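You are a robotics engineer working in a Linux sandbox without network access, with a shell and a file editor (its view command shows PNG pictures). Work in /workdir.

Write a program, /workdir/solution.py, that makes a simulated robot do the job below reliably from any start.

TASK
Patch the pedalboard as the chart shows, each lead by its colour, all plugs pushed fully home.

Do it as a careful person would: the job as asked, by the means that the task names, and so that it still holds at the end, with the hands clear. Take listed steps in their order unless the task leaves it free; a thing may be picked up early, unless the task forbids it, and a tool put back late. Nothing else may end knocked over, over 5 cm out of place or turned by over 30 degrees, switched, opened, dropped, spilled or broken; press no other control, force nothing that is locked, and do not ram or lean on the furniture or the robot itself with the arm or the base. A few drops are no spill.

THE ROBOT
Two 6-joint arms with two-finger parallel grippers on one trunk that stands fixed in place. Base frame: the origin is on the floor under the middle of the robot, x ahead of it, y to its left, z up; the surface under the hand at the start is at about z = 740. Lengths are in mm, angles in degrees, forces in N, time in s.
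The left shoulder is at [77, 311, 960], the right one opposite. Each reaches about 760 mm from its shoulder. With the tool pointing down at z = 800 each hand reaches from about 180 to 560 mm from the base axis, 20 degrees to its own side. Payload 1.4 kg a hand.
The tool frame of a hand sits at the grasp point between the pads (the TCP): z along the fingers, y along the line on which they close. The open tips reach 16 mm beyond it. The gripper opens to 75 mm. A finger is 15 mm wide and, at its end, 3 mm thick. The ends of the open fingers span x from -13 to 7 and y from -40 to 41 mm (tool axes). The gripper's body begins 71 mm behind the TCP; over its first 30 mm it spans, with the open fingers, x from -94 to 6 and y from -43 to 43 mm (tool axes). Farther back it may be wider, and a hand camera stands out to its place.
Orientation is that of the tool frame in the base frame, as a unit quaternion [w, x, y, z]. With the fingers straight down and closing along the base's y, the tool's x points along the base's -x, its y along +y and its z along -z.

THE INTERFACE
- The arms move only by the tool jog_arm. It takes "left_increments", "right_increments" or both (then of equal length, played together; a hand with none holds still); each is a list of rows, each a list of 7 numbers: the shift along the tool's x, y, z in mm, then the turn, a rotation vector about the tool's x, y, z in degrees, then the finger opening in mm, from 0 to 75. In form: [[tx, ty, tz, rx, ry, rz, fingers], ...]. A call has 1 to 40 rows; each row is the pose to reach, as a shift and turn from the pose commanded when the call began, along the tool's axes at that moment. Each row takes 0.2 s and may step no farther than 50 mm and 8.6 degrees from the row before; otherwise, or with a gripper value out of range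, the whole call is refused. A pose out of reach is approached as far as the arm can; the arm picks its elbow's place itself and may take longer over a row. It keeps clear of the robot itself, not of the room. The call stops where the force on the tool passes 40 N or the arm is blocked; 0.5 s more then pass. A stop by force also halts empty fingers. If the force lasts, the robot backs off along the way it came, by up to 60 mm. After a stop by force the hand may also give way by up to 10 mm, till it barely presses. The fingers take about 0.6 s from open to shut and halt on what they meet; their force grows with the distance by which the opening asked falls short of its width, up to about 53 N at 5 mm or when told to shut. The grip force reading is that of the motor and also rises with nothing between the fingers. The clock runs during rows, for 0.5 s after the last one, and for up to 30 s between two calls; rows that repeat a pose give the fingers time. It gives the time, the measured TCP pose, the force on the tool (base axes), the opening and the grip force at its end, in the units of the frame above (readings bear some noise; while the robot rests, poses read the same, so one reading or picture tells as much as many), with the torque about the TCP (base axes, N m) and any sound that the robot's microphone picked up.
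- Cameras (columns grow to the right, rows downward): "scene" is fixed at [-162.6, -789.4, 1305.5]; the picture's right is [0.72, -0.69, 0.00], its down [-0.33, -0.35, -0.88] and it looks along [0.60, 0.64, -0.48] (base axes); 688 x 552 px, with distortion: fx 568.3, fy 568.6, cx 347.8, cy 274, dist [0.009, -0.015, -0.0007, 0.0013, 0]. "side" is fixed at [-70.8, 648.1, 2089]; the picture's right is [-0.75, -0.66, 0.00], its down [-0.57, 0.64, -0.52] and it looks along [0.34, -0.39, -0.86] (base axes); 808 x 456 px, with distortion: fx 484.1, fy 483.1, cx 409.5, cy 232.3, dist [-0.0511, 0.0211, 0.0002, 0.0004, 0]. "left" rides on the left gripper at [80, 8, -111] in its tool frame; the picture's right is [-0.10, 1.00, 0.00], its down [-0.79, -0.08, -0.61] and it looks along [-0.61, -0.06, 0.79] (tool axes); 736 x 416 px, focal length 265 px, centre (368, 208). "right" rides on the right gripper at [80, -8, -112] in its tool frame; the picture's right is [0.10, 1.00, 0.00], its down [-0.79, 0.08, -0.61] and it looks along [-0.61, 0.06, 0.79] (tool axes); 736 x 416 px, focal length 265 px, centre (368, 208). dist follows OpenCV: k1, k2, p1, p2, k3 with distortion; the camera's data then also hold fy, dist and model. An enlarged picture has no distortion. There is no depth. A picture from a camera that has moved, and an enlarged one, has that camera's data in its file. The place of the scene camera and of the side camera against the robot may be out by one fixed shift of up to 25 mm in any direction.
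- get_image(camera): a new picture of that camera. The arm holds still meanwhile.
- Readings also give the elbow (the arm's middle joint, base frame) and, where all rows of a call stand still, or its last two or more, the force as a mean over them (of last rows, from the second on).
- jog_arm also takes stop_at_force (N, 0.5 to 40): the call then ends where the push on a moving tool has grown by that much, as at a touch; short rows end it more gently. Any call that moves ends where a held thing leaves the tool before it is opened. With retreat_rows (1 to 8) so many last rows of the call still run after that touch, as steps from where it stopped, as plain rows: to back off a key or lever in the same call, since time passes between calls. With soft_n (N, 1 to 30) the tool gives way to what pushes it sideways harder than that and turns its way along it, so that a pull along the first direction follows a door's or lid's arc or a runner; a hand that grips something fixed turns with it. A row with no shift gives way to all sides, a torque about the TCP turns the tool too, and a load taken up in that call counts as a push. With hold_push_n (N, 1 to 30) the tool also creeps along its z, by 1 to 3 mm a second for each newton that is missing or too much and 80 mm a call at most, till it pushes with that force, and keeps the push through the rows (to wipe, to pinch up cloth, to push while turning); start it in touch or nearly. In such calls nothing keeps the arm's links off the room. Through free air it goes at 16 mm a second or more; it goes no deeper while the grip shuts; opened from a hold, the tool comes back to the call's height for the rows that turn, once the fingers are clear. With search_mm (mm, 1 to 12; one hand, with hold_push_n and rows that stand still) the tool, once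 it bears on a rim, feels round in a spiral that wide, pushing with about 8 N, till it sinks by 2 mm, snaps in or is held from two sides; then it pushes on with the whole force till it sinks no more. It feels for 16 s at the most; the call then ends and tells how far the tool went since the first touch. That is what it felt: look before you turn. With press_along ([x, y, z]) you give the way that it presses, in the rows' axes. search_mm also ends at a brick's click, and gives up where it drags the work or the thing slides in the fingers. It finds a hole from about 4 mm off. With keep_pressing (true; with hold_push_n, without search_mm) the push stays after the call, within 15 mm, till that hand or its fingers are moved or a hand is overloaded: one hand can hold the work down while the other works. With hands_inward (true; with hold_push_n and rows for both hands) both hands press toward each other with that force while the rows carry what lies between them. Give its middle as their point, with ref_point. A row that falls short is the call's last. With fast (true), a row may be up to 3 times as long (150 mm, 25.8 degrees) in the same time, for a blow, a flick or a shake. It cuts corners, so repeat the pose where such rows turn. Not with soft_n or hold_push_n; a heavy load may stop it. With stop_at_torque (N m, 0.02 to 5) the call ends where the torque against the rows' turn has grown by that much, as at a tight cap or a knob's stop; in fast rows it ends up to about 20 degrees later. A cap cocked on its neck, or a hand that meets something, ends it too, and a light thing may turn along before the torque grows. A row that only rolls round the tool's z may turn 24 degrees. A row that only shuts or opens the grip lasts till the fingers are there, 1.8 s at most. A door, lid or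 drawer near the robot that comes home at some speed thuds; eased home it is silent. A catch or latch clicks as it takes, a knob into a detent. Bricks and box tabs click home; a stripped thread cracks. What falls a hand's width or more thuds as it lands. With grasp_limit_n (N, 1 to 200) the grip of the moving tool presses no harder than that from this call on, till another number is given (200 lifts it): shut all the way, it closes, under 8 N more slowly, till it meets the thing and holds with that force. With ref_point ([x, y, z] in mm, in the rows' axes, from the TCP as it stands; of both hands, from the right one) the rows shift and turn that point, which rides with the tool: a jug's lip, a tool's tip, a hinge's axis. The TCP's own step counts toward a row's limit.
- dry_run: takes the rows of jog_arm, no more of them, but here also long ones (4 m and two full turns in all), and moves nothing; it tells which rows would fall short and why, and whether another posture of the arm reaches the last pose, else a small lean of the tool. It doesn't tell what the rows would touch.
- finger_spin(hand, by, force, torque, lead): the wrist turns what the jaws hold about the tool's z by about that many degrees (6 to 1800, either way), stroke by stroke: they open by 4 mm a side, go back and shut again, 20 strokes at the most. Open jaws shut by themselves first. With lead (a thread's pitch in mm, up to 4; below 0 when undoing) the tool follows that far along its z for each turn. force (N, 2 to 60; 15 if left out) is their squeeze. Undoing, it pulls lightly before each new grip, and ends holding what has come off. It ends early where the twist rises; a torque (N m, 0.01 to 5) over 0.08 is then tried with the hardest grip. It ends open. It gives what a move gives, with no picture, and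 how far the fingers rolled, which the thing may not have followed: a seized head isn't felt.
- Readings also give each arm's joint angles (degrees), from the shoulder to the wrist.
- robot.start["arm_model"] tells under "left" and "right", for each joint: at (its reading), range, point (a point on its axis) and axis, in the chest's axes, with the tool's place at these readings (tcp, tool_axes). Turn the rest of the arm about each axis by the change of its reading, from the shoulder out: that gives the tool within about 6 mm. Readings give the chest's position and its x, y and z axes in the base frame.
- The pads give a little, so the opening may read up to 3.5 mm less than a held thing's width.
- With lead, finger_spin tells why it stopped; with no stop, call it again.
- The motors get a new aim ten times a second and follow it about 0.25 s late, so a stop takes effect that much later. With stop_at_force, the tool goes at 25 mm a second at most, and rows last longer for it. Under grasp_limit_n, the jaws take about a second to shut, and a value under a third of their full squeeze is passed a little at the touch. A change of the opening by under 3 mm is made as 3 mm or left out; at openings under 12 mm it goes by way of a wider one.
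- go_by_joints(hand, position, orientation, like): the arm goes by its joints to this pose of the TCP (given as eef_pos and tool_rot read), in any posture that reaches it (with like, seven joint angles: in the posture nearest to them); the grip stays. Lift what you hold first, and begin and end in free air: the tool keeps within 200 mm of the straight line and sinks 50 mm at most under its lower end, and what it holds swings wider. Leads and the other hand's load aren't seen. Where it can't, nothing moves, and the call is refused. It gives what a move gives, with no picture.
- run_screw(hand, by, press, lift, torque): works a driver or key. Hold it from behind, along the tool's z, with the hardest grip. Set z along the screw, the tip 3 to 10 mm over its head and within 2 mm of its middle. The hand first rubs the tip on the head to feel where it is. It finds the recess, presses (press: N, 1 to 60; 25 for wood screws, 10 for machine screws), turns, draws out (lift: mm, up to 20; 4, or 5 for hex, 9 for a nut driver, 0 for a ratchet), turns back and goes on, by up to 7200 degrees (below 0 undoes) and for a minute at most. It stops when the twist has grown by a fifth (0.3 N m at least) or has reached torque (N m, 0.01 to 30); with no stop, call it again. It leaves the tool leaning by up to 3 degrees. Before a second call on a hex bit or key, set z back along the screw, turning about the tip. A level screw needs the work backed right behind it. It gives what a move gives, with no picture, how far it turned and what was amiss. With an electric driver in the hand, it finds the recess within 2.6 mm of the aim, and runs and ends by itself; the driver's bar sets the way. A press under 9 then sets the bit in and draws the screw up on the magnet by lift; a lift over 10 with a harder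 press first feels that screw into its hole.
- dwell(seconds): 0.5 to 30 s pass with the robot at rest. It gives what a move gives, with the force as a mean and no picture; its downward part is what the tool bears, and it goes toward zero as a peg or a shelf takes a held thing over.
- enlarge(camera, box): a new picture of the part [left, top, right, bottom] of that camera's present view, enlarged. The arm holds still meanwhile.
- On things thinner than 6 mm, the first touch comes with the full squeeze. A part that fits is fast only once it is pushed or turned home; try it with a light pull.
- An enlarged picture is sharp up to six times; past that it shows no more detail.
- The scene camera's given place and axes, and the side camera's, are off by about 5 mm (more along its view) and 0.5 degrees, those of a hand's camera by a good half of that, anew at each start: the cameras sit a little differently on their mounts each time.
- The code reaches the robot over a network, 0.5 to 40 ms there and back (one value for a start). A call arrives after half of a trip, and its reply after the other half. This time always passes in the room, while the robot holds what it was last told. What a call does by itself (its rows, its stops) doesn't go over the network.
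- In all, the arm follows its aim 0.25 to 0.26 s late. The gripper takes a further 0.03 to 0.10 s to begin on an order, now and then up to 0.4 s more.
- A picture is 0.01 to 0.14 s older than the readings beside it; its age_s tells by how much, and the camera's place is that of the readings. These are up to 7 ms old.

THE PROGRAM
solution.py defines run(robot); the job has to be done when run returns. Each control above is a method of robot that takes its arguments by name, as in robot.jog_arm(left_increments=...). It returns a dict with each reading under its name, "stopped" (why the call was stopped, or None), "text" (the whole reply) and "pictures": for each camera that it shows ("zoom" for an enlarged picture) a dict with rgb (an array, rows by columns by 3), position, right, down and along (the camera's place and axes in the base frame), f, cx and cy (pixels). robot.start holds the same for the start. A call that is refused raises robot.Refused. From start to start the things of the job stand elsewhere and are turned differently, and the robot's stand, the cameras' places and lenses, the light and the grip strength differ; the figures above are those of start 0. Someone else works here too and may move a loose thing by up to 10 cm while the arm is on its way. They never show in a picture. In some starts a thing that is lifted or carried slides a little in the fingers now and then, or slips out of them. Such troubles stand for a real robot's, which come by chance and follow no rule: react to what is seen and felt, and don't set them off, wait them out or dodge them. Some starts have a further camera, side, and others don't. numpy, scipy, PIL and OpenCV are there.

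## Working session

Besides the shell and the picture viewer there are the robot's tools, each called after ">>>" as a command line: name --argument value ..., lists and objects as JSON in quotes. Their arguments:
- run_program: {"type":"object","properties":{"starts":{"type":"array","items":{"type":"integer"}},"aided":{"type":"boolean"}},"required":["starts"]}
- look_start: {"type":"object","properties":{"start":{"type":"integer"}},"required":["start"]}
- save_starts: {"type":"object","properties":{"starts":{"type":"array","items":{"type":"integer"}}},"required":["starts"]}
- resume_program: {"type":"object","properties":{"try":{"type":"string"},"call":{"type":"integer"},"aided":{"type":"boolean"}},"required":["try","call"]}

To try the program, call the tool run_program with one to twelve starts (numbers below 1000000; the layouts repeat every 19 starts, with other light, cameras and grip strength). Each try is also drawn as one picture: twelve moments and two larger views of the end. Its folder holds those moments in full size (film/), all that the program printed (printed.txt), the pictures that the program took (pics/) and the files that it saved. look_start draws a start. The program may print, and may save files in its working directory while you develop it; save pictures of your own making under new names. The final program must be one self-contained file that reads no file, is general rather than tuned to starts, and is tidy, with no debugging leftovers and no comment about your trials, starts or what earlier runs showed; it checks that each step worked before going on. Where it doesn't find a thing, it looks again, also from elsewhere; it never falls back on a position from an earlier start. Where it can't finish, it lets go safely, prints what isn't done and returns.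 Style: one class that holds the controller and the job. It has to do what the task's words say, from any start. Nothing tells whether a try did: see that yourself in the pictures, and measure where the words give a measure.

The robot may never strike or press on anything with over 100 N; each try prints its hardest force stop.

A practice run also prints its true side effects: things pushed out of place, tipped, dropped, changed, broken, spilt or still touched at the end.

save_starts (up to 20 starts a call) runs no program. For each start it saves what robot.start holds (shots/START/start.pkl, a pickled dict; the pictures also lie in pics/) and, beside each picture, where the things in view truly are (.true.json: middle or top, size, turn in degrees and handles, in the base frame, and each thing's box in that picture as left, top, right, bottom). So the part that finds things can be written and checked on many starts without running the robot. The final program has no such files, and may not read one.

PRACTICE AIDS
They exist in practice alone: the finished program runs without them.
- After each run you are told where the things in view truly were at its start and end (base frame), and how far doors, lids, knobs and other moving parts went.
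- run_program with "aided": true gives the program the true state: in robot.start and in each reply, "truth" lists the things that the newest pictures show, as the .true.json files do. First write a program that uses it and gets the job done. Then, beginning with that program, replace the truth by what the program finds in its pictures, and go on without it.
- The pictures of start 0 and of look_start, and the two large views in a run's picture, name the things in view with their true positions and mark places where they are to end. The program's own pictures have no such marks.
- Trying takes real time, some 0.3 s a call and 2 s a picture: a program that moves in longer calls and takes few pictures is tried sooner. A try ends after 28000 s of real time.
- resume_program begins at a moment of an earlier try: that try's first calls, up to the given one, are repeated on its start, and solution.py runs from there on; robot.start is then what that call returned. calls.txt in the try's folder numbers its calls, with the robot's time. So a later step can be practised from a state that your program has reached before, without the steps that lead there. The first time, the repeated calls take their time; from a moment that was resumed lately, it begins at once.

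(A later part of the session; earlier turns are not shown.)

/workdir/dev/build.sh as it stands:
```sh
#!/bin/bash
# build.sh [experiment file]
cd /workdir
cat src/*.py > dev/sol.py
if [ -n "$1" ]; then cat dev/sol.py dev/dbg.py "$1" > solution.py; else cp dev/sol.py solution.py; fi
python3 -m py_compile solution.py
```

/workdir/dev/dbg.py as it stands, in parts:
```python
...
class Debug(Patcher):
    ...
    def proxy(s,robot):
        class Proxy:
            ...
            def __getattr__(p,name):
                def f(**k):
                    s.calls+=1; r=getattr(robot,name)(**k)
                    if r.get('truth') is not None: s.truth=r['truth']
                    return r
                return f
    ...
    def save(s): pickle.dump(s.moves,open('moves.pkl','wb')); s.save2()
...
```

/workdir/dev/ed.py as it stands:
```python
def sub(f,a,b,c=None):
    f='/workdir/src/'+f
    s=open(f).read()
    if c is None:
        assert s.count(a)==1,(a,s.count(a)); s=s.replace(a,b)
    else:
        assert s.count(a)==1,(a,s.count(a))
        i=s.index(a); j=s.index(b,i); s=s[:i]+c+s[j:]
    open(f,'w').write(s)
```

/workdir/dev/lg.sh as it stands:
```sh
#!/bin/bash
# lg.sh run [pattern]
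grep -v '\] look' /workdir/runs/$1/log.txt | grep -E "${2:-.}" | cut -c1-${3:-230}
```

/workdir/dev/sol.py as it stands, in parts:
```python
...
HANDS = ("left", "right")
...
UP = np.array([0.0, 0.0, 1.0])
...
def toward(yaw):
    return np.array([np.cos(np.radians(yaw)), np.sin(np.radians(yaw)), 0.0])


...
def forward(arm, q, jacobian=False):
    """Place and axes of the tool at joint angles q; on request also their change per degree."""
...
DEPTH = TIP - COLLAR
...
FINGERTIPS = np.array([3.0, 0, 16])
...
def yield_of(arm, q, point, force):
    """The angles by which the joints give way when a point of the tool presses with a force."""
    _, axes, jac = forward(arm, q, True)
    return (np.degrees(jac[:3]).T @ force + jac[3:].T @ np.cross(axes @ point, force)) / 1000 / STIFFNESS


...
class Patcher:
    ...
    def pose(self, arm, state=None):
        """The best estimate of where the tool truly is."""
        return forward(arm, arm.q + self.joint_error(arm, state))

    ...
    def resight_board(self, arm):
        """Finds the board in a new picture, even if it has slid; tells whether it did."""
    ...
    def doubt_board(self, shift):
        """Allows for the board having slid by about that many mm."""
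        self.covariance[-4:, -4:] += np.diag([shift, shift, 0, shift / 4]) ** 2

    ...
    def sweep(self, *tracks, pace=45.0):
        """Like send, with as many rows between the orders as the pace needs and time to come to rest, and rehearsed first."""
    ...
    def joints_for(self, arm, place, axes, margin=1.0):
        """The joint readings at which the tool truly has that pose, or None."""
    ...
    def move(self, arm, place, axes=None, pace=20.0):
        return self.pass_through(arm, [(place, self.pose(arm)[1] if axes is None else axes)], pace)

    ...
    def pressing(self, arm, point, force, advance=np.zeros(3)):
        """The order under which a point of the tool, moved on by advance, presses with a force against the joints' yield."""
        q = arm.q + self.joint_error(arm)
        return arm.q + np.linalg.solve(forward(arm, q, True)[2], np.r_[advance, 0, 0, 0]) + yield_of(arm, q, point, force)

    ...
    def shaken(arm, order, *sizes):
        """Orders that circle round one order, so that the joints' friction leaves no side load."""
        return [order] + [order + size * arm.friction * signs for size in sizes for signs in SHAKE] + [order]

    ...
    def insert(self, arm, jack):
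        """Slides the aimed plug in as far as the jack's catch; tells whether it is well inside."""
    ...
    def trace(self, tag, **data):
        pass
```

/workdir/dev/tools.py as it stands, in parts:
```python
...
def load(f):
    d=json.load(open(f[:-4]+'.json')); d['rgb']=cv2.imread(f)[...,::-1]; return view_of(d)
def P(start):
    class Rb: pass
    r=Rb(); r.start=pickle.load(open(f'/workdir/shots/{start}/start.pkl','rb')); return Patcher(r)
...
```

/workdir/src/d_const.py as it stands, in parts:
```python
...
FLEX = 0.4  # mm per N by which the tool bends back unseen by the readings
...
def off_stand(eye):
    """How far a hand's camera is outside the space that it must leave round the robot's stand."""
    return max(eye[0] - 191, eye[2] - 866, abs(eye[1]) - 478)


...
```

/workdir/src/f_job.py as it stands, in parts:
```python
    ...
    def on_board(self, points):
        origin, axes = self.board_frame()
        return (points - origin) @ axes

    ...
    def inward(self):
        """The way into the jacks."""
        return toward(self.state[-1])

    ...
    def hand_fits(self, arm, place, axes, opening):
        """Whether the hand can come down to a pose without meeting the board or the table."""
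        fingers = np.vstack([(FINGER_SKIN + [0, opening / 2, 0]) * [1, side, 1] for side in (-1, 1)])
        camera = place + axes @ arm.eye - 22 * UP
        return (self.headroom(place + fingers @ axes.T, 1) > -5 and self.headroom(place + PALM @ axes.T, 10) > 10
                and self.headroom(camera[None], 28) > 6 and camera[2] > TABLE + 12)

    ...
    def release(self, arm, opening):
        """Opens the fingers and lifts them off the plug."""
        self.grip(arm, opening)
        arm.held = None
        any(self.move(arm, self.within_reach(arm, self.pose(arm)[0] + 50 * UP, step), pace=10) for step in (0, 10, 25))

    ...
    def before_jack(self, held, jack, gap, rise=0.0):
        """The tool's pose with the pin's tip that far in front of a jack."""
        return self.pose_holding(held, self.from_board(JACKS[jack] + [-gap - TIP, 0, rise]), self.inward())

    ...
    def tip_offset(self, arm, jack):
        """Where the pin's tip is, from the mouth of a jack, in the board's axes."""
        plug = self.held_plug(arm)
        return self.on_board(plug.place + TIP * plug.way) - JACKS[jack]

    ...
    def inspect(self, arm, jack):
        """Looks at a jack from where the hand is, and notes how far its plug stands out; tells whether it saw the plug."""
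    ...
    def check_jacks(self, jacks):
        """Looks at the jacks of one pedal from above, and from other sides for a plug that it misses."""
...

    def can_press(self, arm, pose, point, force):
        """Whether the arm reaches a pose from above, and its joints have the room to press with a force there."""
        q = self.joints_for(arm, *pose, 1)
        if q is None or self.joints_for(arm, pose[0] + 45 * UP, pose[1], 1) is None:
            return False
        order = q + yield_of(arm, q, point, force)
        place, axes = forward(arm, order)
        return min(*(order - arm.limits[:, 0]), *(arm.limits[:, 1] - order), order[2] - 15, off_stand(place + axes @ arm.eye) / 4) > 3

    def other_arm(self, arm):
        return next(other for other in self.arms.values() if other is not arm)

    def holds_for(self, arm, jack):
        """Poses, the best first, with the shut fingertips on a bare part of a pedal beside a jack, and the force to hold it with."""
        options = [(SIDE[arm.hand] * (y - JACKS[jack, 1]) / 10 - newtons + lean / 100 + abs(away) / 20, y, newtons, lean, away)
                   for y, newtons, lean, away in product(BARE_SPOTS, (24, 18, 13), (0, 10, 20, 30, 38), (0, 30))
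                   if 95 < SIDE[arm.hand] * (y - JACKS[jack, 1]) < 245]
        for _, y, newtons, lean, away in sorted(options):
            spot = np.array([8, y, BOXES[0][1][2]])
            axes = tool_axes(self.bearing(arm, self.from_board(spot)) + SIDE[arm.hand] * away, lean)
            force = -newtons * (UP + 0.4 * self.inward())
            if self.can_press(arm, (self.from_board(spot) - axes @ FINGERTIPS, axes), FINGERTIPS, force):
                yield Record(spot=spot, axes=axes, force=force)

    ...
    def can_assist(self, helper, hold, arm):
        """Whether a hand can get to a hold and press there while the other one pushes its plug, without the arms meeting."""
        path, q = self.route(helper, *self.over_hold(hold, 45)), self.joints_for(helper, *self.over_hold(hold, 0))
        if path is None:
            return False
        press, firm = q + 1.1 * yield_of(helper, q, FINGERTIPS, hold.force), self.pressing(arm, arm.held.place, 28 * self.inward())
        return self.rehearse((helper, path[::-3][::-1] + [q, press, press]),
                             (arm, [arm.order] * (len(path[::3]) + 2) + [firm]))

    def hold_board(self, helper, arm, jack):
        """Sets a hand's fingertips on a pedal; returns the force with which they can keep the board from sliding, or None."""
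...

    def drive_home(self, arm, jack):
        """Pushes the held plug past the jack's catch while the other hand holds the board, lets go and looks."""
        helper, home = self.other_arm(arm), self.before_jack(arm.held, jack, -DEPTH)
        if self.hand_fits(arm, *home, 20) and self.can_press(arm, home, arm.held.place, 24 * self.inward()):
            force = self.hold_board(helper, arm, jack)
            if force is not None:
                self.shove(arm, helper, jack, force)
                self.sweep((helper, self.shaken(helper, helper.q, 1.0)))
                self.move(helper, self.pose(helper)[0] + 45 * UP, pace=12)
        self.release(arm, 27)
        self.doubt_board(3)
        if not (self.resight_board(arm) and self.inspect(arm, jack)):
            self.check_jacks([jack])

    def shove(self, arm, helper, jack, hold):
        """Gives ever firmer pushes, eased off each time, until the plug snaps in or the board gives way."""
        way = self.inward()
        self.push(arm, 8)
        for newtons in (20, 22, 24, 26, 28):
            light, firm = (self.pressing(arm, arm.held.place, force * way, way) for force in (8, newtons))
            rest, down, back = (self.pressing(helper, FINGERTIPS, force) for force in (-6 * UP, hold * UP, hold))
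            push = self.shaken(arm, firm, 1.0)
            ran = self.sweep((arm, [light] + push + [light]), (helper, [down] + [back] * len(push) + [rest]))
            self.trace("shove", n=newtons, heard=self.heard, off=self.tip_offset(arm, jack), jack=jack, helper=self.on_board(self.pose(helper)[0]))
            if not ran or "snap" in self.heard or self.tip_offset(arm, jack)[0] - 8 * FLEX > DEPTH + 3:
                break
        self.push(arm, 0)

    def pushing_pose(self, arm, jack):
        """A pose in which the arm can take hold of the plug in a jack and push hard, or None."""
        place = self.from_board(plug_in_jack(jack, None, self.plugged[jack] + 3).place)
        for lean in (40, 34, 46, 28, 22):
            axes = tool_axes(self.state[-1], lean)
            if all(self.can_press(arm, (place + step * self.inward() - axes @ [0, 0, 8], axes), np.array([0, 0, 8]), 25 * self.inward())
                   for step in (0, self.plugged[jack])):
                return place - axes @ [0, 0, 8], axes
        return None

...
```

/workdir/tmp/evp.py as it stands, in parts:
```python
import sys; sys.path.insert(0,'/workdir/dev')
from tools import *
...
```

```bash
cd /workdir && cat > tmp/m3.py <<'E'
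import sys; sys.path.insert(0,'dev')
from tools import *
for r in sorted(glob.glob('runs/029_*')+glob.glob('runs/031_*')):
    tr=pickle.load(open(r+'/trace.pkl','rb')); p=P(int(r.split('start')[1])%19); stop=None
    for t in tr:
        if t['tag']=='holding': hold=t
        if t['tag']=='stop': stop=t
        if t['tag']=='shove':
            out=[]
            hh=hold.get('hand') or [h for h in HANDS if t['arms'][h]['w']<5][0]
            for h in HANDS:
                a=p.arms[h]; q=t['arms'][h]['q']; way=toward(t['state'][-1])
                y=yield_of(a,q,FINGERTIPS,hold['force']) if h==hh else yield_of(a,q,np.array([0,0,11.]),t['n']*way)
                out.append(f"{'H' if h==hh else 'P'}{h[0]} {np.linalg.norm(forward(a,q+y)[0]-forward(a,q)[0]):4.0f}mm {np.round(y[:5]).astype(int)}")
            print(r[5:],t['call'],t['n'],*out,(str(stop['text'])[11:70] if stop and t['call']-stop['call']<4 else ''),t['heard'])
E
python3 tmp/m3.py
```

```text
029_start16 102 20 Pl  128mm [ -6  -1  -2 -11  18] Hr   97mm [ 0  8  6  7 -2]  heard: snap
029_start16 186 20 Pl  127mm [ -4  -2  -4 -17  15] Hr  129mm [ 2  9  6 11 -5]  
029_start16 216 20 Pl  128mm [ -4  -2  -4 -17  15] Hr  130mm [ 2  9  6 11 -6]  
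029_start7 105 20 Pl  162mm [ -2  -2  -5 -24   7] Hr  127mm [ 2  9  6  9 -6] row 6 (left hand): the arm was blocked (arm near the other  
029_start7 138 20 Hl  127mm [ 0  9  6 12 -1] Pr  120mm [ -6  -1  -2 -10  16] row 10 (right hand): the arm was blocked; the commanded pos 
029_start7 168 20 Hl  125mm [ 0  9  6 11 -2] Pr  122mm [ -6  -1  -2 -11  16]  heard: snap
029_start7 272 20 Pl  171mm [  1  -2  -6 -26  -3] Hr  233mm [ 3 11  8 22 -7] row 9 (right hand): the arm was blocked (hand on something  
029_start7 296 20 Pl  166mm [  1  -3  -6 -23  -3] Hr  220mm [ 3 11  7 21 -7]  
029_start7 297 22 Pl  182mm [  1  -3  -7 -25  -3] Hr  220mm [ 3 11  7 21 -7]  
029_start7 298 24 Pl  198mm [  1  -3  -7 -27  -3] Hr  221mm [ 3 11  7 21 -7]  
029_start7 299 26 Pl  213mm [  1  -3  -8 -29  -3] Hr  221mm [ 3 11  7 21 -7]  heard: snap
031_start15 242 20 Pl  137mm [ -5  -2  -3 -17  15] Hr  132mm [ 1  9  6 12 -2]  
031_start15 244 22 Pl  151mm [ -6  -2  -4 -19  16] Hr  131mm [ 1  9  6 12 -2]  
031_start15 246 24 Pl  166mm [ -6  -2  -4 -21  17] Hr  131mm [ 1  9  6 12 -2]  heard: snap
031_start15 376 20 Hl  239mm [ 3 11  8 24 -7] Pr  171mm [ -1  -2  -6 -26   3] row 10 (left hand): the arm was blocked (hand on something  
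031_start15 428 20 Hl  240mm [ 3 11  8 24 -7] Pr  165mm [ -1  -3  -6 -23   2] row 9 (left hand): the arm was blocked (hand on something o 
031_start15 478 20 Hl  240mm [ 3 11  8 24 -7] Pr  165mm [ -1  -3  -6 -23   2] row 9 (left hand): the arm was blocked (hand on something o 
031_start16 255 20 Pl  128mm [ -6  -1  -2 -11  18] Hr   54mm [ 0  4  3  4 -1]  heard: snap
031_start16 421 20 Pl  128mm [ -4  -2  -4 -17  15] Hr  214mm [ 2  9  8 25 -5]  
031_start16 423 22 Pl  140mm [ -4  -2  -4 -19  17] Hr  214mm [ 2  9  8 25 -5]  
031_start16 425 24 Pl  153mm [ -4  -2  -5 -20  18] Hr  214mm [ 2  9  8 25 -5]  
031_start16 429 26 Pl  167mm [ -5  -2  -5 -22  19] Hr  215mm [ 2  9  8 25 -5] h, approached as far as the arm can: row 17 (row 17: the ar heard: snap
031_start7 190 20 Pl  161mm [ -2  -2  -5 -24   7] Hr  157mm [ 2  9  7 15 -6]  
031_start7 192 22 Pl  177mm [ -2  -3  -6 -26   7] Hr  157mm [ 2  9  7 15 -6]  heard: snap
031_start7 307 20 Pl  171mm [  1  -2  -6 -26  -3] Hr  227mm [ 3 11  7 22 -8]  
031_start7 309 22 Pl  188mm [  1  -3  -6 -28  -3] Hr  227mm [ 3 11  7 22 -8]  
031_start7 313 24 Pl  205mm [  1  -3  -7 -31  -4] Hr  227mm [ 3 11  7 22 -8] row 12 (right hand): the arm was blocked (hand on something 
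031_start7 369 20 Pl  165mm [  1  -3  -6 -23  -3] Hr  225mm [ 3 11  7 22 -7]  
031_start7 371 22 Pl  182mm [  1  -3  -7 -25  -3] Hr  225mm [ 3 11  7 22 -7]  
031_start7 373 24 Pl  198mm [  1  -3  -7 -27  -3] Hr  225mm [ 3 11  7 22 -7]  
031_start7 377 26 Pl  212mm [  1  -3  -8 -29  -3] Hr  226mm [ 3 11  7 22 -7] row 12 (right hand): the arm was blocked (hand on something heard: snap
```

```bash
cd /workdir && cat > tmp/e1.py <<'E'
import sys; sys.path.insert(0,'/workdir/dev')
from ed import sub
sub('f_job.py','    def can_press(self','    def other_arm(','''    def can_press(self, arm, pose, point, force):
        """Whether the arm reaches a pose from above, and its joints have the room to press with a force there."""
        q = self.joints_for(arm, *pose, 1)
        if q is None or self.joints_for(arm, pose[0] + 45 * UP, pose[1], 1) is None:
            return False
        order = q + yield_of(arm, q, point, force)
        place, axes = forward(arm, order)
        return (min(*(order - arm.limits[:, 0]), *(arm.limits[:, 1] - order), order[2] - 15, off_stand(place + axes @ arm.eye) / 4) > 3
                and np.linalg.norm(place - pose[0]) < MOST_LEAD and abs(order[1] - q[1]) < 10)

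''')
sub('f_job.py','(24, 18, 13), (0, 10','(24, 19, 14), (0, 10')
sub('f_job.py','self.pressing(arm, arm.held.place, 28 * self.inward())','self.pressing(arm, arm.held.place, 29 * self.inward())')
sub('f_job.py','    def drive_home(self','    def pushing_pose(','''    def drive_home(self, arm, jack):
        """Pushes the held plug past the jack's catch while the other hand holds the board, lets go and looks."""
        helper, home = self.other_arm(arm), self.before_jack(arm.held, jack, -DEPTH)
        if self.hand_fits(arm, *home, 20) and self.can_press(arm, home, arm.held.place, 23 * self.inward()):
            force = self.hold_board(helper, arm, jack)
            if force is not None:
                self.shove(arm, helper, jack, force)
                self.sweep((helper, self.shaken(helper, helper.q, 1.0)))
                self.move(helper, self.pose(helper)[0] + 45 * UP, pace=12)
        self.release(arm, 27)
        self.doubt_board(3)
        if not (self.resight_board(arm) and self.inspect(arm, jack)):
            self.check_jacks([jack])

    def shove(self, arm, helper, jack, hold):
        """Gives ever firmer pushes, eased off each time, until the plug snaps in or the board gives way."""
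        way = self.inward()
        self.push(arm, 8)
        for newtons in (20, 22, 24, 25, 26, 27):
            light, firm = (self.pressing(arm, arm.held.place, force * way, way) for force in (8, newtons))
            rest, down, back = (self.pressing(helper, FINGERTIPS, force) for force in (-6 * UP, hold * UP, hold))
            push = self.shaken(arm, firm, 1.0)
            if not self.sweep((arm, [light] + push + [light]), (helper, [down] + [back] * len(push) + [rest])):
                hold = 0.8 * hold
            self.trace("shove", n=newtons, heard=self.heard, off=self.tip_offset(arm, jack), jack=jack, helper=self.on_board(self.pose(helper)[0]))
            if "snap" in self.heard or self.tip_offset(arm, jack)[0] - 8 * FLEX > DEPTH + 3:
                break
        self.push(arm, 0)

''')
sub('f_job.py','np.array([0, 0, 8]), 25 * self.inward())','np.array([0, 0, 8]), 24 * self.inward())')
sub('d_const.py','SHAKE = ','MOST_LEAD = 205  # mm by which an order may lead the tool before the robot takes the arm as blocked\nSHAKE = ')
E
python3 tmp/e1.py
python3 - <<'E'
s=open('/workdir/dev/dbg.py').read()
s=s.replace("s.calls+=1; r=getattr(robot,name)(**k)","s.calls+=1\n                    if s.calls>getattr(s,'cap',1e9): raise RuntimeError('call cap')\n                    r=getattr(robot,name)(**k)")
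open('/workdir/dev/dbg.py','w').write(s)
E
cat > tmp/full.py <<'E'
def run(robot):
    d=Debug(robot); d.cap=2300
    try: d.run()
    finally: d.save()
E
dev/build.sh tmp/full.py
```

```text
(no output)
```

>>> run_program --starts '[7,15,12,14,0,2,16,3]' --aided true

```text
start 7: the program ran to its end; ended at 1455 s after 1528 calls; force stops 0; side effects: none; picture: runs/033_start7/film.png
truly, at the start (base frame, mm): red pedal lead middle [643.0, 625.0, 743.0]; red patch plug middle [538.0, 661.0, 747.0], turned -99.0 degrees; red patch plug middle [532.0, 620.0, 747.0], turned -99.0 degrees; yellow pedal lead middle [679.0, -311.0, 743.0]; yellow patch plug middle [574.0, -275.0, 747.0], turned -98.0 degrees; yellow patch plug middle [568.0, -317.0, 747.0], turned -98.0 degrees; green pedal lead middle [553.0, -369.0, 743.0]; green patch plug middle [442.0, -366.0, 747.0], turned -81.0 degrees; green patch plug middle [449.0, -408.0, 747.0], turned -81.0 degrees; blue pedal lead middle [557.0, 576.0, 743.0]; blue patch plug middle [446.0, 592.0, 747.0], turned -81.0 degrees; blue patch plug middle [452.0, 550.0, 747.0], turned -81.0 degrees; pedalboard middle [513.0, 130.0, 789.0], turned -102.0 degrees; patching work board middle [499.0, 133.0, 751.0], turned -102.0 degrees
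truly, at the end (base frame, mm): red pedal lead middle [397.0, 283.0, 772.0]; red patch plug middle [500.0, 308.0, 787.0], turned 78.0 degrees; red patch plug middle [479.0, 210.0, 787.0], turned 77.0 degrees; yellow pedal lead middle [368.0, 110.0, 772.0]; yellow patch plug middle [470.0, 171.0, 787.0], turned 78.0 degrees; yellow patch plug middle [436.0, 15.0, 787.0], turned 77.0 degrees; green pedal lead middle [356.0, 65.0, 771.0]; green patch plug middle [457.0, 112.0, 787.0], turned 78.0 degrees; green patch plug middle [428.0, -24.0, 787.0], turned 77.0 degrees; blue pedal lead middle [388.0, 189.0, 770.0]; blue patch plug middle [492.0, 269.0, 787.0], turned 78.0 degrees; blue patch plug middle [449.0, 74.0, 787.0], turned 77.0 degrees
All four leads are patched and their plugs are home.

start 15: the program ran to its end; ended at 1214 s after 1224 calls; force stops 0; side effects: none; picture: runs/033_start15/film.png
truly, at the start (base frame, mm): red pedal lead middle [629.0, 436.0, 743.0]; red patch plug middle [520.0, 459.0, 747.0], turned -91.0 degrees; red patch plug middle [519.0, 417.0, 747.0], turned -91.0 degrees; yellow pedal lead middle [671.0, -521.0, 743.0]; yellow patch plug middle [560.0, -528.0, 747.0], turned -75.0 degrees; yellow patch plug middle [571.0, -569.0, 747.0], turned -75.0 degrees; green pedal lead middle [469.0, -640.0, 743.0]; green patch plug middle [383.0, -570.0, 747.0], turned -118.0 degrees; green patch plug middle [363.0, -607.0, 747.0], turned -119.0 degrees; blue pedal lead middle [480.0, 301.0, 743.0]; blue patch plug middle [394.0, 371.0, 747.0], turned -119.0 degrees; blue patch plug middle [374.0, 335.0, 747.0], turned -119.0 degrees
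truly, at the end (base frame, mm): red pedal lead middle [350.0, -42.0, 777.0]; red patch plug middle [460.0, -84.0, 787.0], turned 93.0 degrees; red patch plug middle [455.0, 15.0, 787.0], turned 93.0 degrees; yellow pedal lead middle [384.0, -210.0, 769.0]; yellow patch plug middle [462.0, -125.0, 787.0], turned 94.0 degrees; yellow patch plug middle [470.0, -284.0, 787.0], turned 92.0 degrees; green pedal lead middle [366.0, -259.0, 768.0]; green patch plug middle [472.0, -324.0, 787.0], turned 92.0 degrees; green patch plug middle [465.0, -185.0, 787.0], turned 93.0 degrees; blue pedal lead middle [377.0, -129.0, 770.0]; blue patch plug middle [457.0, -25.0, 787.0], turned 93.0 degrees; blue patch plug middle [467.0, -224.0, 787.0], turned 92.0 degrees
truly, parts that move: teal box left front ear turns from 90 (shut) to 0 (open) degrees: -0 at the start, -0 to -0 on the way, -0 at the end; teal box left side turns from 90 (shut) to 0 (open) degrees: 0 at the start, 0 to 0 on the way, 0 at the end; teal box back wall turns from 90 (shut) to 0 (open) degrees: -0 at the start, -0 to -0 on the way, -0 at the end; teal box right side turns from 90 (shut) to 0 (open) degrees: 0 at the start, 0 to 0 on the way, 0 at the end; teal box left back ear turns from 90 (shut) to 0 (open) degrees: 0 at the start, 0 to 0 on the way, 0 at the end; teal box front wall turns from 90 (shut) to 0 (open) degrees: -0 at the start, -0 to -0 on the way, -0 at the end
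All four leads are patched and their plugs are home.

start 12: the program ran to its end; ended at 1758 s after 1919 calls; force stops 0; side effects: none; picture: runs/033_start12/film.png
truly, at the start (base frame, mm): red pedal lead middle [639.0, 523.0, 743.0]; red patch plug middle [528.0, 514.0, 747.0], turned -74.0 degrees; red patch plug middle [540.0, 473.0, 747.0], turned -74.0 degrees; yellow pedal lead middle [644.0, -513.0, 743.0]; yellow patch plug middle [537.0, -486.0, 747.0], turned -94.0 degrees; yellow patch plug middle [532.0, -528.0, 747.0], turned -93.0 degrees; green pedal lead middle [630.0, -597.0, 743.0]; green patch plug middle [519.0, -581.0, 747.0], turned -87.0 degrees; green patch plug middle [524.0, -622.0, 747.0], turned -87.0 degrees; blue pedal lead middle [570.0, 436.0, 743.0]; blue patch plug middle [461.0, 419.0, 747.0], turned -70.0 degrees; blue patch plug middle [475.0, 379.0, 747.0], turned -70.0 degrees; pedalboard middle [497.0, -107.0, 789.0], turned -79.0 degrees; patching work board middle [482.0, -110.0, 751.0], turned -79.0 degrees
truly, at the end (base frame, mm): red pedal lead middle [318.0, -22.0, 774.0]; red patch plug middle [412.0, 48.0, 787.0], turned -78.0 degrees; red patch plug middle [432.0, -50.0, 787.0], turned -78.0 degrees; yellow pedal lead middle [359.0, -184.0, 765.0]; yellow patch plug middle [473.0, -245.0, 787.0], turned 101.0 degrees; yellow patch plug middle [440.0, -89.0, 787.0], turned 102.0 degrees; green pedal lead middle [385.0, -230.0, 780.0]; green patch plug middle [481.0, -285.0, 787.0], turned 101.0 degrees; green patch plug middle [453.0, -148.0, 787.0], turned -79.0 degrees; blue pedal lead middle [370.0, -103.0, 774.0]; blue patch plug middle [420.0, 9.0, 787.0], turned 102.0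 degrees; blue patch plug middle [461.0, -187.0, 787.0], turned 102.0 degrees
truly, parts that move: teal box right side turns from 90 (shut) to 0 (open) degrees: 0 at the start, 0 to 0 on the way, 0 at the end; teal box back wall turns from 90 (shut) to 0 (open) degrees: -0 at the start, -0 to -0 on the way, -0 at the end; teal box right back ear turns from 90 (shut) to 0 (open) degrees: 0 at the start, 0 to 0 on the way, 0 at the end; teal box right front ear turns from 90 (shut) to 0 (open) degrees: -0 at the start, -0 to -0 on the way, -0 at the end; teal box lid turns from 90 (shut) to 0 (open) degrees: 0 at the start, 0 to 0 on the way, 0 at the end
All four leads are patched and their plugs are home.

start 14: the program ran to its end; ended at 1185 s after 1256 calls; force stops 0; side effects: none; picture: runs/033_start14/film.png
truly, at the start (base frame, mm): red pedal lead middle [547.0, 594.0, 743.0]; red patch plug middle [437.0, 606.0, 747.0], turned -85.0 degrees; red patch plug middle [440.0, 564.0, 747.0], turned -85.0 degrees; yellow pedal lead middle [653.0, -281.0, 743.0]; yellow patch plug middle [544.0, -305.0, 747.0], turned -67.0 degrees; yellow patch plug middle [561.0, -343.0, 747.0], turned -67.0 degrees; green pedal lead middle [492.0, -426.0, 743.0]; green patch plug middle [394.0, -479.0, 747.0], turned -50.0 degrees; green patch plug middle [421.0, -512.0, 747.0], turned -51.0 degrees; blue pedal lead middle [536.0, 495.0, 743.0]; blue patch plug middle [425.0, 500.0, 747.0], turned -81.0 degrees; blue patch plug middle [431.0, 458.0, 747.0], turned -81.0 degrees; pedalboard middle [517.0, 47.0, 789.0], turned -88.0 degrees; patching work board middle [502.0, 47.0, 751.0], turned -88.0 degrees
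truly, at the end (base frame, mm): red pedal lead middle [356.0, 159.0, 768.0]; red patch plug middle [463.0, 115.0, 787.0], turned 92.0 degrees; red patch plug middle [459.0, 215.0, 787.0], turned 93.0 degrees; yellow pedal lead middle [367.0, -10.0, 769.0]; yellow patch plug middle [471.0, -84.0, 787.0], turned 92.0 degrees; yellow patch plug middle [465.0, 75.0, 787.0], turned 93.0 degrees; green pedal lead middle [366.0, -58.0, 772.0]; green patch plug middle [473.0, -124.0, 787.0], turned 92.0 degrees; green patch plug middle [467.0, 15.0, 787.0], turned 93.0 degrees; blue pedal lead middle [372.0, 71.0, 766.0]; blue patch plug middle [469.0, -24.0, 787.0], turned 91.0 degrees; blue patch plug middle [461.0, 175.0, 787.0], turned 93.0 degrees
All four leads are patched and their plugs are home.

start 0: the program ran to its end; ended at 1227 s after 1426 calls; force stops 0; side effects: none; picture: runs/033_start0/film.png
truly, at the start (base frame, mm): red pedal lead middle [406.0, 579.0, 749.0]; red patch plug middle [305.0, 590.0, 749.0], turned 77.0 degrees; red patch plug middle [299.0, 556.0, 747.0], turned 107.0 degrees; yellow pedal lead middle [434.0, -488.0, 743.0]; yellow patch plug middle [333.0, -442.0, 747.0], turned -104.0 degrees; yellow patch plug middle [323.0, -482.0, 747.0], turned -104.0 degrees; green pedal lead middle [519.0, -590.0, 743.0]; green patch plug middle [419.0, -541.0, 747.0], turned -105.0 degrees; green patch plug middle [408.0, -582.0, 747.0], turned -105.0 degrees; blue pedal lead middle [416.0, 491.0, 743.0]; blue patch plug middle [311.0, 454.0, 747.0], turned -60.0 degrees; blue patch plug middle [332.0, 418.0, 747.0], turned -60.0 degrees
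truly, at the end (base frame, mm): red pedal lead middle [303.0, 92.0, 775.0]; red patch plug middle [403.0, 52.0, 787.0], turned -85.0 degrees; red patch plug middle [394.0, 151.0, 787.0], turned -84.0 degrees; yellow pedal lead middle [313.0, -76.0, 769.0]; yellow patch plug middle [421.0, -147.0, 787.0], turned 95.0 degrees; yellow patch plug middle [407.0, 12.0, 787.0], turned 96.0 degrees; green pedal lead middle [315.0, -125.0, 770.0]; green patch plug middle [424.0, -187.0, 787.0], turned 95.0 degrees; green patch plug middle [412.0, -48.0, 787.0], turned 96.0 degrees; blue pedal lead middle [313.0, 3.0, 768.0]; blue patch plug middle [416.0, -87.0, 787.0], turned 94.0 degrees; blue patch plug middle [398.0, 111.0, 787.0], turned 96.0 degrees
truly, parts that move: teal box right side turns from 90 (shut) to 0 (open) degrees: 0 at the start, 0 to 0 on the way, 0 at the end; teal box right back ear turns from 90 (shut) to 0 (open) degrees: 0 at the start, 0 to 0 on the way, 0 at the end; teal box right lid wing turns from 90 (shut) to 0 (open) degrees: 0 at the start, 0 to 0 on the way, 0 at the end
All four leads are patched and their plugs are home.

start 2: the program ran to its end; ended at 1626 s after 1828 calls; force stops 0; side effects: none; picture: runs/033_start2/film.png
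truly, at the start (base frame, mm): red pedal lead middle [378.0, 569.0, 743.0]; red patch plug middle [275.0, 529.0, 747.0], turned -58.0 degrees; red patch plug middle [297.0, 493.0, 747.0], turned -58.0 degrees; yellow pedal lead middle [454.0, -501.0, 743.0]; yellow patch plug middle [364.0, -434.0, 747.0], turned -116.0 degrees; yellow patch plug middle [347.0, -472.0, 747.0], turned -116.0 degrees; green pedal lead middle [520.0, -572.0, 745.0]; green patch plug middle [411.0, -554.0, 747.0], turned -91.0 degrees; green patch plug middle [410.0, -592.0, 747.0], turned -89.0 degrees; blue pedal lead middle [587.0, 494.0, 743.0]; blue patch plug middle [479.0, 468.0, 747.0], turned -66.0 degrees; blue patch plug middle [497.0, 430.0, 747.0], turned -66.0 degrees; pedalboard middle [447.0, -43.0, 789.0], turned -105.0 degrees; patching work board middle [432.0, -39.0, 751.0], turned -105.0 degrees
truly, at the end (base frame, mm): red pedal lead middle [327.0, 114.0, 768.0]; red patch plug middle [416.0, 38.0, 787.0], turned 74.0 degrees; red patch plug middle [443.0, 135.0, 787.0], turned 75.0 degrees; yellow pedal lead middle [284.0, -46.0, 764.0]; yellow patch plug middle [352.0, -151.0, 787.0], turned 74.0 degrees; yellow patch plug middle [405.0, -1.0, 787.0], turned 75.0 degrees; green pedal lead middle [273.0, -97.0, 767.0]; green patch plug middle [352.0, -193.0, 787.0], turned 74.0 degrees; green patch plug middle [389.0, -58.0, 787.0], turned 75.0 degrees; blue pedal lead middle [319.0, 30.0, 763.0]; blue patch plug middle [379.0, -97.0, 787.0], turned 74.0 degrees; blue patch plug middle [431.0, 96.0, 787.0], turned 75.0 degrees
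truly, parts that move: teal box left front ear turns from 90 (shut) to 0 (open) degrees: -0 at the start, -0 to -0 on the way, -0 at the end; teal box front wall turns from 90 (shut) to 0 (open) degrees: -0 at the start, -0 to -0 on the way, -0 at the end; teal box inner wall turns from 90 (shut) to 0 (open) degrees: 0 at the start, 0 to 0 on the way, 0 at the end; teal box left side turns from 90 (shut) to 0 (open) degrees: 0 at the start, 0 to 0 on the way, 0 at the end
Not done: the yellow plug is not home in boost in.

start 16: the program ran to its end; ended at 1596 s after 1903 calls; force stops 0; side effects: none; picture: runs/033_start16/film.png
truly, at the start (base frame, mm): red pedal lead middle [526.0, 573.0, 743.0]; red patch plug middle [415.0, 563.0, 747.0], turned -74.0 degrees; red patch plug middle [427.0, 522.0, 747.0], turned -74.0 degrees; yellow pedal lead middle [406.0, -552.0, 749.0]; yellow patch plug middle [323.0, -479.0, 747.0], turned -121.0 degrees; yellow patch plug middle [302.0, -515.0, 747.0], turned -121.0 degrees; green pedal lead middle [539.0, -515.0, 743.0]; green patch plug middle [431.0, -537.0, 747.0], turned -68.0 degrees; green patch plug middle [446.0, -576.0, 747.0], turned -68.0 degrees; blue pedal lead middle [519.0, 494.0, 743.0]; blue patch plug middle [411.0, 469.0, 747.0], turned -66.0 degrees; blue patch plug middle [428.0, 430.0, 747.0], turned -66.0 degrees; pedalboard middle [422.0, -27.0, 789.0], turned -83.0 degrees; patching work board middle [408.0, -29.0, 751.0], turned -83.0 degrees
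truly, at the end (base frame, mm): red pedal lead middle [252.0, 71.0, 768.0]; red patch plug middle [363.0, 36.0, 787.0], turned 97.0 degrees; red patch plug middle [351.0, 135.0, 787.0], turned 97.0 degrees; yellow pedal lead middle [277.0, -95.0, 769.0]; yellow patch plug middle [387.0, -163.0, 787.0], turned 97.0 degrees; yellow patch plug middle [368.0, -4.0, 787.0], turned 98.0 degrees; green pedal lead middle [274.0, -141.0, 769.0]; green patch plug middle [380.0, -204.0, 787.0], turned 97.0 degrees; green patch plug middle [375.0, -64.0, 787.0], turned 98.0 degrees; blue pedal lead middle [273.0, -16.0, 768.0]; blue patch plug middle [377.0, -103.0, 787.0], turned 96.0 degrees; blue patch plug middle [356.0, 95.0, 787.0], turned 98.0 degrees
truly, parts that move: teal box right front ear turns from 90 (shut) to 0 (open) degrees: -0 at the start, -0 to -0 on the way, -0 at the end; teal box right side turns from 90 (shut) to 0 (open) degrees: 0 at the start, 0 to 0 on the way, 0 at the end; teal box right back ear turns from 90 (shut) to 0 (open) degrees: 0 at the start, 0 to 0 on the way, 0 at the end
Not done: the green plug is not home in boost out.

start 3: the program ran to its end; ended at 1629 s after 1655 calls; force stops 0; side effects: none; picture: runs/033_start3/film.png
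truly, at the start (base frame, mm): red pedal lead middle [526.0, 519.0, 744.0]; red patch plug middle [422.0, 558.0, 747.0], turned -100.0 degrees; red patch plug middle [415.0, 517.0, 748.0], turned -100.0 degrees; yellow pedal lead middle [600.0, -340.0, 743.0]; yellow patch plug middle [490.0, -355.0, 747.0], turned -71.0 degrees; yellow patch plug middle [503.0, -395.0, 747.0], turned -71.0 degrees; green pedal lead middle [387.0, -512.0, 743.0]; green patch plug middle [286.0, -468.0, 747.0], turned -102.0 degrees; green patch plug middle [276.0, -509.0, 747.0], turned -103.0 degrees; blue pedal lead middle [406.0, 495.0, 743.0]; blue patch plug middle [299.0, 465.0, 747.0], turned -64.0 degrees; blue patch plug middle [318.0, 428.0, 747.0], turned -64.0 degrees; pedalboard middle [478.0, -53.0, 789.0], turned -86.0 degrees; patching work board middle [463.0, -54.0, 751.0], turned -86.0 degrees
truly, at the end (base frame, mm): red pedal lead middle [325.0, 41.0, 768.0]; red patch plug middle [436.0, 7.0, 787.0], turned 97.0 degrees; red patch plug middle [423.0, 106.0, 787.0], turned 98.0 degrees; yellow pedal lead middle [352.0, -126.0, 768.0]; yellow patch plug middle [461.0, -191.0, 787.0], turned 97.0 degrees; yellow patch plug middle [441.0, -33.0, 787.0], turned 98.0 degrees; green pedal lead middle [354.0, -168.0, 775.0]; green patch plug middle [467.0, -231.0, 787.0], turned 97.0 degrees; green patch plug middle [449.0, -92.0, 787.0], turned 97.0 degrees; blue pedal lead middle [349.0, -40.0, 772.0]; blue patch plug middle [428.0, 66.0, 787.0], turned -82.0 degrees; blue patch plug middle [454.0, -132.0, 787.0], turned -83.0 degrees
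truly, parts that move: teal box front wall turns from 90 (shut) to 0 (open) degrees: -0 at the start, -0 to -0 on the way, -0 at the end; teal box back wall turns from 90 (shut) to 0 (open) degrees: -0 at the start, -0 to -0 on the way, -0 at the end; teal box right front ear turns from 90 (shut) to 0 (open) degrees: -0 at the start, -0 to -0 on the way, -0 at the end; teal box right side turns from 90 (shut) to 0 (open) degrees: 0 at the start, 0 to 0 on the way, 0 at the end
All four leads are patched and their plugs are home.
```

View /workdir/runs/033_start7/film.png

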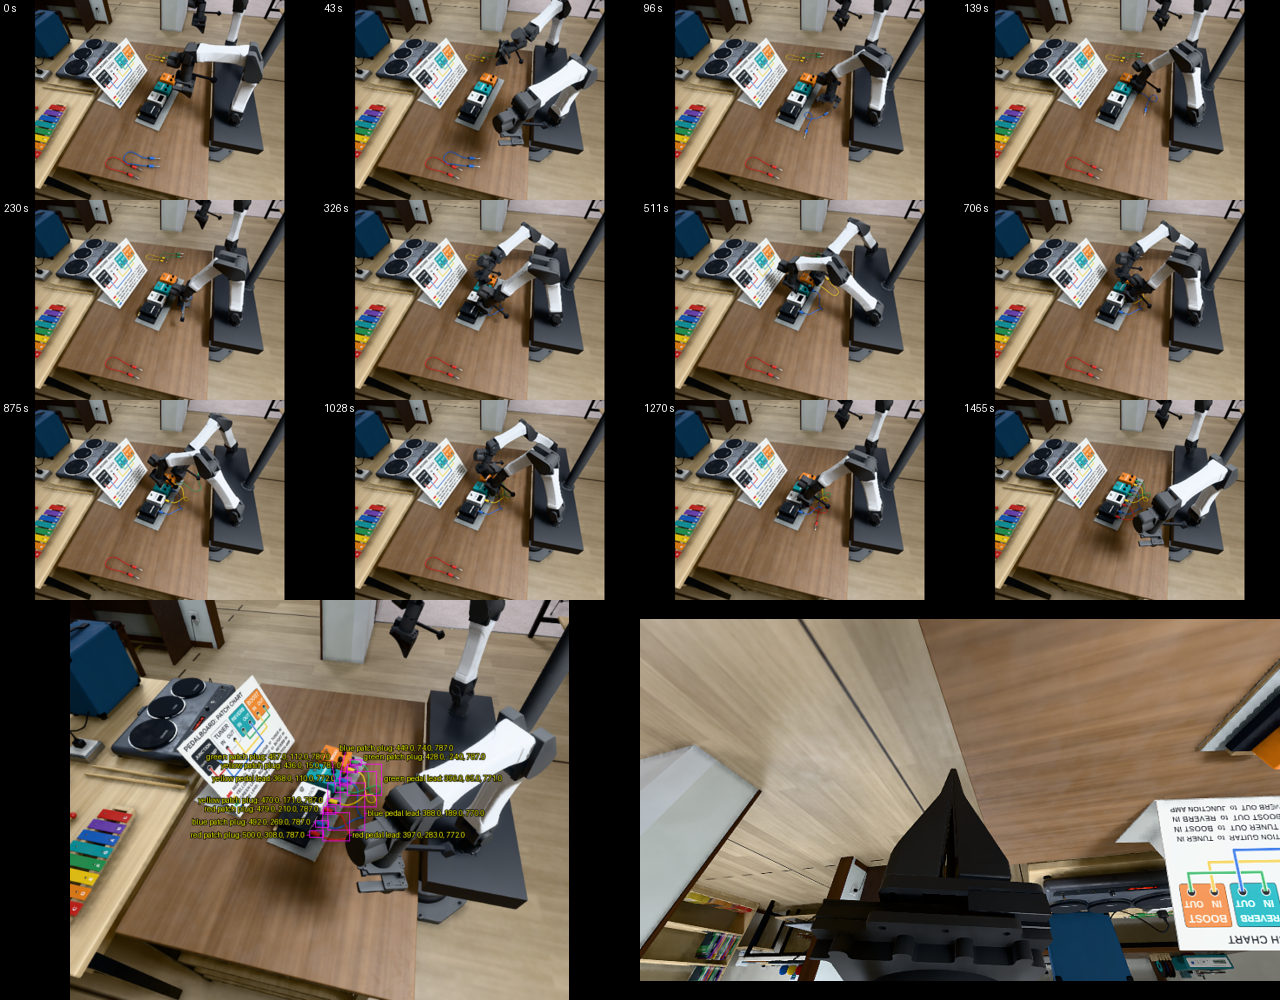

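```bash
cd /workdir && for s in 2 16; do echo == $s; dev/lg.sh 033_start$s 'holding|shove|stop|held back|plan|SNAP [dp]|no way|inspect|refus|tug|lay|stage' 150 | cut -c1-130 | sed 's/ way=.*//; s/ helper=.*//' | tail -62; done
```

```text
== 2
[1528] shove n=24 heard= off=[16.87  0.82  0.33] jack=6
[1529] shove n=25 heard= off=[16.87  0.82  0.33] jack=6
[1530] shove n=26 heard= off=[16.87  0.82  0.33] jack=6
[1531] shove n=27 heard= off=[16.87  0.82  0.33] jack=6
[1544] inspect jack=6 gap=13.02 share=0.81 place=[-30.82   0.1    0.4 ]
[1544] SNAP push_home {'jack': 6}
[1552] inspect jack=6 gap=13.0 share=0.8 place=[-30.8    0.11   0.38]
[1562] SNAP drive_home {'hand': 'right', 'jack': 6}
[1568] holding hand=left spot=[  8.  -30.   75.1] yaw=-41.71 slope=-70.0 force=[ -9.33   2.25 -24.  ]
[1576] shove n=20 heard= off=[17.13  0.28  0.3 ] jack=6
[1577] shove n=22 heard= off=[17.13  0.28  0.3 ] jack=6
[1578] shove n=24 heard= off=[17.13  0.28  0.3 ] jack=6
[1579] shove n=25 heard= off=[17.13  0.28  0.3 ] jack=6
[1580] shove n=26 heard= off=[17.13  0.28  0.3 ] jack=6
[1581] shove n=27 heard= off=[17.13  0.28  0.3 ] jack=6
[1594] inspect jack=6 gap=13.02 share=0.86 place=[-30.82   0.12   0.39]
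[1594] SNAP push_home {'jack': 0}
[1603] inspect jack=0 gap=7.37 share=0.69 place=[-25.17  -0.49   0.41]
[1619] SNAP drive_home {'hand': 'left', 'jack': 0}
[1626] holding hand=right spot=[ 8.  70.  75.1] yaw=38.05 slope=-70.0 force=[ -9.33   2.25 -24.  ]
[1635] shove n=20 heard= off=[26.47  0.46  1.78] jack=0
[1637] shove n=22 heard= off=[27.82  0.48  2.17] jack=0
[1639] shove n=24 heard=heard: snap off=[29.93  0.87  2.44] jack=0
[1649] inspect jack=0 gap=0.72 share=0.63 place=[-18.52  -0.2    0.49]
[1658] inspect jack=0 gap=-0.06 share=0.63 place=[-17.74  -0.1    0.2 ]
[1659] inspect jack=1 gap=0.23 share=0.67 place=[-18.03  -0.15   0.31]
[1664] inspect jack=2 gap=-0.27 share=0.69 place=[-17.53   0.23   0.19]
[1665] inspect jack=3 gap=-0.28 share=0.71 place=[-17.52  -0.3    0.12]
[1674] inspect jack=4 gap=-0.47 share=0.69 place=[-17.33  -0.53   0.02]
[1675] inspect jack=5 gap=-0.33 share=0.84 place=[-17.47   0.13   0.15]
[1680] inspect jack=6 gap=11.71 share=0.74 place=[-29.51   0.18   0.16]
[1681] inspect jack=7 gap=-0.35 share=0.74 place=[-17.45   0.28   0.1 ]
[1681] SNAP push_home {'jack': 6}
[1687] inspect jack=6 gap=12.95 share=0.84 place=[-30.75   0.26   0.36]
[1701] SNAP drive_home {'hand': 'right', 'jack': 6}
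[1708] holding hand=left spot=[  8.  -30.   75.1] yaw=-41.65 slope=-70.0 force=[ -9.33   2.25 -24.  ]
[1716] shove n=20 heard= off=[17.3   0.43  0.32] jack=6
[1717] shove n=22 heard= off=[17.3   0.43  0.32] jack=6
[1718] shove n=24 heard= off=[17.3   0.43  0.32] jack=6
[1719] shove n=25 heard= off=[17.3   0.43  0.32] jack=6
[1720] shove n=26 heard= off=[17.3   0.43  0.32] jack=6
[1721] shove n=27 heard= off=[17.3   0.43  0.32] jack=6
[1734] inspect jack=6 gap=13.03 share=0.83 place=[-30.83   0.13   0.26]
[1734] SNAP push_home {'jack': 6}
[1742] inspect jack=6 gap=12.73 share=0.8 place=[-30.53   0.19   0.26]
[1758] SNAP drive_home {'hand': 'right', 'jack': 6}
[1764] holding hand=left spot=[  8.  -30.   75.1] yaw=-41.67 slope=-70.0 force=[ -9.33   2.27 -24.  ]
[1772] shove n=20 heard= off=[17.15  1.2   0.06] jack=6
[1773] shove n=22 heard= off=[17.15  1.2   0.06] jack=6
[1774] shove n=24 heard= off=[17.15  1.2   0.06] jack=6
[1775] shove n=25 heard= off=[17.15  1.2   0.06] jack=6
[1776] shove n=26 heard= off=[17.15  1.2   0.06] jack=6
[1777] shove n=27 heard= off=[17.15  1.2   0.06] jack=6
[1790] inspect jack=6 gap=12.46 share=0.83 place=[-30.26   0.12   0.14]
[1799] inspect jack=0 gap=-0.2 share=0.61 place=[-17.6   -0.23   0.18]
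[1800] inspect jack=1 gap=0.13 share=0.71 place=[-17.93  -0.15   0.23]
[1805] inspect jack=2 gap=-0.22 share=0.74 place=[-17.58   0.17   0.21]
[1806] inspect jack=3 gap=-0.34 share=0.71 place=[-17.46  -0.31   0.14]
[1815] inspect jack=4 gap=-0.46 share=0.73 place=[-17.34  -0.56   0.05]
[1816] inspect jack=5 gap=-0.47 share=0.84 place=[-17.33   0.15   0.16]
[1821] inspect jack=6 gap=11.4 share=0.74 place=[-29.2    0.07   0.11]
[1822] inspect jack=7 gap=-0.45 share=0.7 place=[-17.35   0.31   0.08]
== 16
[1611] shove n=20 heard=heard: snap off=[30.7   0.77  1.72] jack=1
[1624] inspect jack=1 gap=0.19 share=0.69 place=[-17.99  -0.29   0.22]
[1624] SNAP push_home {'jack': 7}
[1633] inspect jack=7 gap=13.15 share=0.77 place=[-30.95   0.41   0.14]
[1647] SNAP drive_home {'hand': 'right', 'jack': 7}
[1654] holding hand=left spot=[  8.  -70.   75.1] yaw=-45.29 slope=-70.0 force=[ -9.52  -1.27 -24.  ]
[1662] shove n=20 heard= off=[17.82 -0.71  1.69] jack=7
[1663] shove n=22 heard= off=[17.82 -0.71  1.69] jack=7
[1664] shove n=24 heard= off=[17.82 -0.71  1.69] jack=7
[1665] shove n=25 heard= off=[17.82 -0.71  1.69] jack=7
[1666] shove n=26 heard= off=[17.82 -0.71  1.69] jack=7
[1667] shove n=27 heard= off=[17.82 -0.71  1.69] jack=7
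[1680] inspect jack=7 gap=13.34 share=0.71 place=[-31.14   0.23   0.13]
[1680] SNAP push_home {'jack': 7}
[1688] inspect jack=7 gap=13.34 share=0.77 place=[-31.14   0.2    0.18]
[1698] SNAP drive_home {'hand': 'right', 'jack': 7}
[1704] holding hand=left spot=[  8.  -70.   75.1] yaw=-45.24 slope=-70.0 force=[ -9.51  -1.28 -24.  ]
[1712] shove n=20 heard= off=[17.45 -1.9   1.23] jack=7
[1713] shove n=22 heard= off=[17.45 -1.9   1.23] jack=7
[1714] shove n=24 heard= off=[17.45 -1.9   1.23] jack=7
[1715] shove n=25 heard= off=[17.45 -1.9   1.23] jack=7
[1716] shove n=26 heard= off=[17.45 -1.9   1.23] jack=7
[1717] shove n=27 heard= off=[17.45 -1.9   1.23] jack=7
[1730] inspect jack=7 gap=13.6 share=0.76 place=[-31.4    0.18   0.3 ]
[1739] inspect jack=0 gap=-0.4 share=0.57 place=[-17.4   -0.27   0.2 ]
[1740] inspect jack=1 gap=-0.35 share=0.7 place=[-17.45  -0.47   0.24]
[1745] inspect jack=2 gap=-0.36 share=0.67 place=[-17.44   0.14   0.11]
[1746] inspect jack=3 gap=-0.38 share=0.69 place=[-17.42  -0.37   0.11]
[1755] inspect jack=4 gap=-0.72 share=0.59 place=[-17.08  -0.38   0.02]
[1756] inspect jack=5 gap=1.95 share=0.66 place=[-19.75   0.46   0.09]
[1761] inspect jack=6 gap=-0.37 share=0.7 place=[-17.43   0.12   0.08]
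[1762] inspect jack=7 gap=12.28 share=0.66 place=[-30.08   0.37   0.11]
[1762] SNAP push_home {'jack': 7}
[1768] inspect jack=7 gap=13.25 share=0.71 place=[-31.05   0.37   0.07]
[1784] SNAP drive_home {'hand': 'right', 'jack': 7}
[1791] holding hand=left spot=[  8.  -70.   75.1] yaw=-45.28 slope=-70.0 force=[ -9.52  -1.25 -24.  ]
[1799] shove n=20 heard= off=[17.59 -0.79  1.62] jack=7
[1800] shove n=22 heard= off=[17.59 -0.79  1.62] jack=7
[1801] shove n=24 heard= off=[17.59 -0.79  1.62] jack=7
[1802] shove n=25 heard= off=[17.59 -0.79  1.62] jack=7
[1803] shove n=26 heard= off=[17.59 -0.79  1.62] jack=7
[1804] shove n=27 heard= off=[17.59 -0.79  1.62] jack=7
[1817] inspect jack=7 gap=13.16 share=0.77 place=[-30.96   0.26   0.04]
[1817] SNAP push_home {'jack': 7}
[1825] inspect jack=7 gap=13.4 share=0.67 place=[-31.2    0.25   0.14]
[1833] SNAP drive_home {'hand': 'right', 'jack': 7}
[1839] holding hand=left spot=[  8.  -70.   75.1] yaw=-45.24 slope=-70.0 force=[ -9.52  -1.24 -24.  ]
[1847] shove n=20 heard= off=[17.41 -0.99  1.37] jack=7
[1848] shove n=22 heard= off=[17.41 -0.99  1.37] jack=7
[1849] shove n=24 heard= off=[17.41 -0.99  1.37] jack=7
[1850] shove n=25 heard= off=[17.41 -0.99  1.37] jack=7
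[1851] shove n=26 heard= off=[17.41 -0.99  1.37] jack=7
[1852] shove n=27 heard= off=[17.41 -0.99  1.37] jack=7
[1865] inspect jack=7 gap=13.53 share=0.67 place=[-31.33   0.2    0.21]
[1874] inspect jack=0 gap=-0.3 share=0.63 place=[-17.5   -0.35   0.19]
[1875] inspect jack=1 gap=-0.47 share=0.63 place=[-17.33  -0.25   0.13]
[1880] inspect jack=2 gap=-0.34 share=0.69 place=[-17.46   0.17   0.13]
[1881] inspect jack=3 gap=-0.42 share=0.74 place=[-17.38  -0.32   0.11]
[1890] inspect jack=4 gap=-0.82 share=0.73 place=[-16.98  -0.32   0.02]
[1891] inspect jack=5 gap=1.72 share=0.66 place=[-19.52   0.52   0.12]
[1896] inspect jack=6 gap=-0.37 share=0.7 place=[-17.43   0.18   0.07]
[1897] inspect jack=7 gap=12.47 share=0.73 place=[-30.27   0.29   0.12]
```

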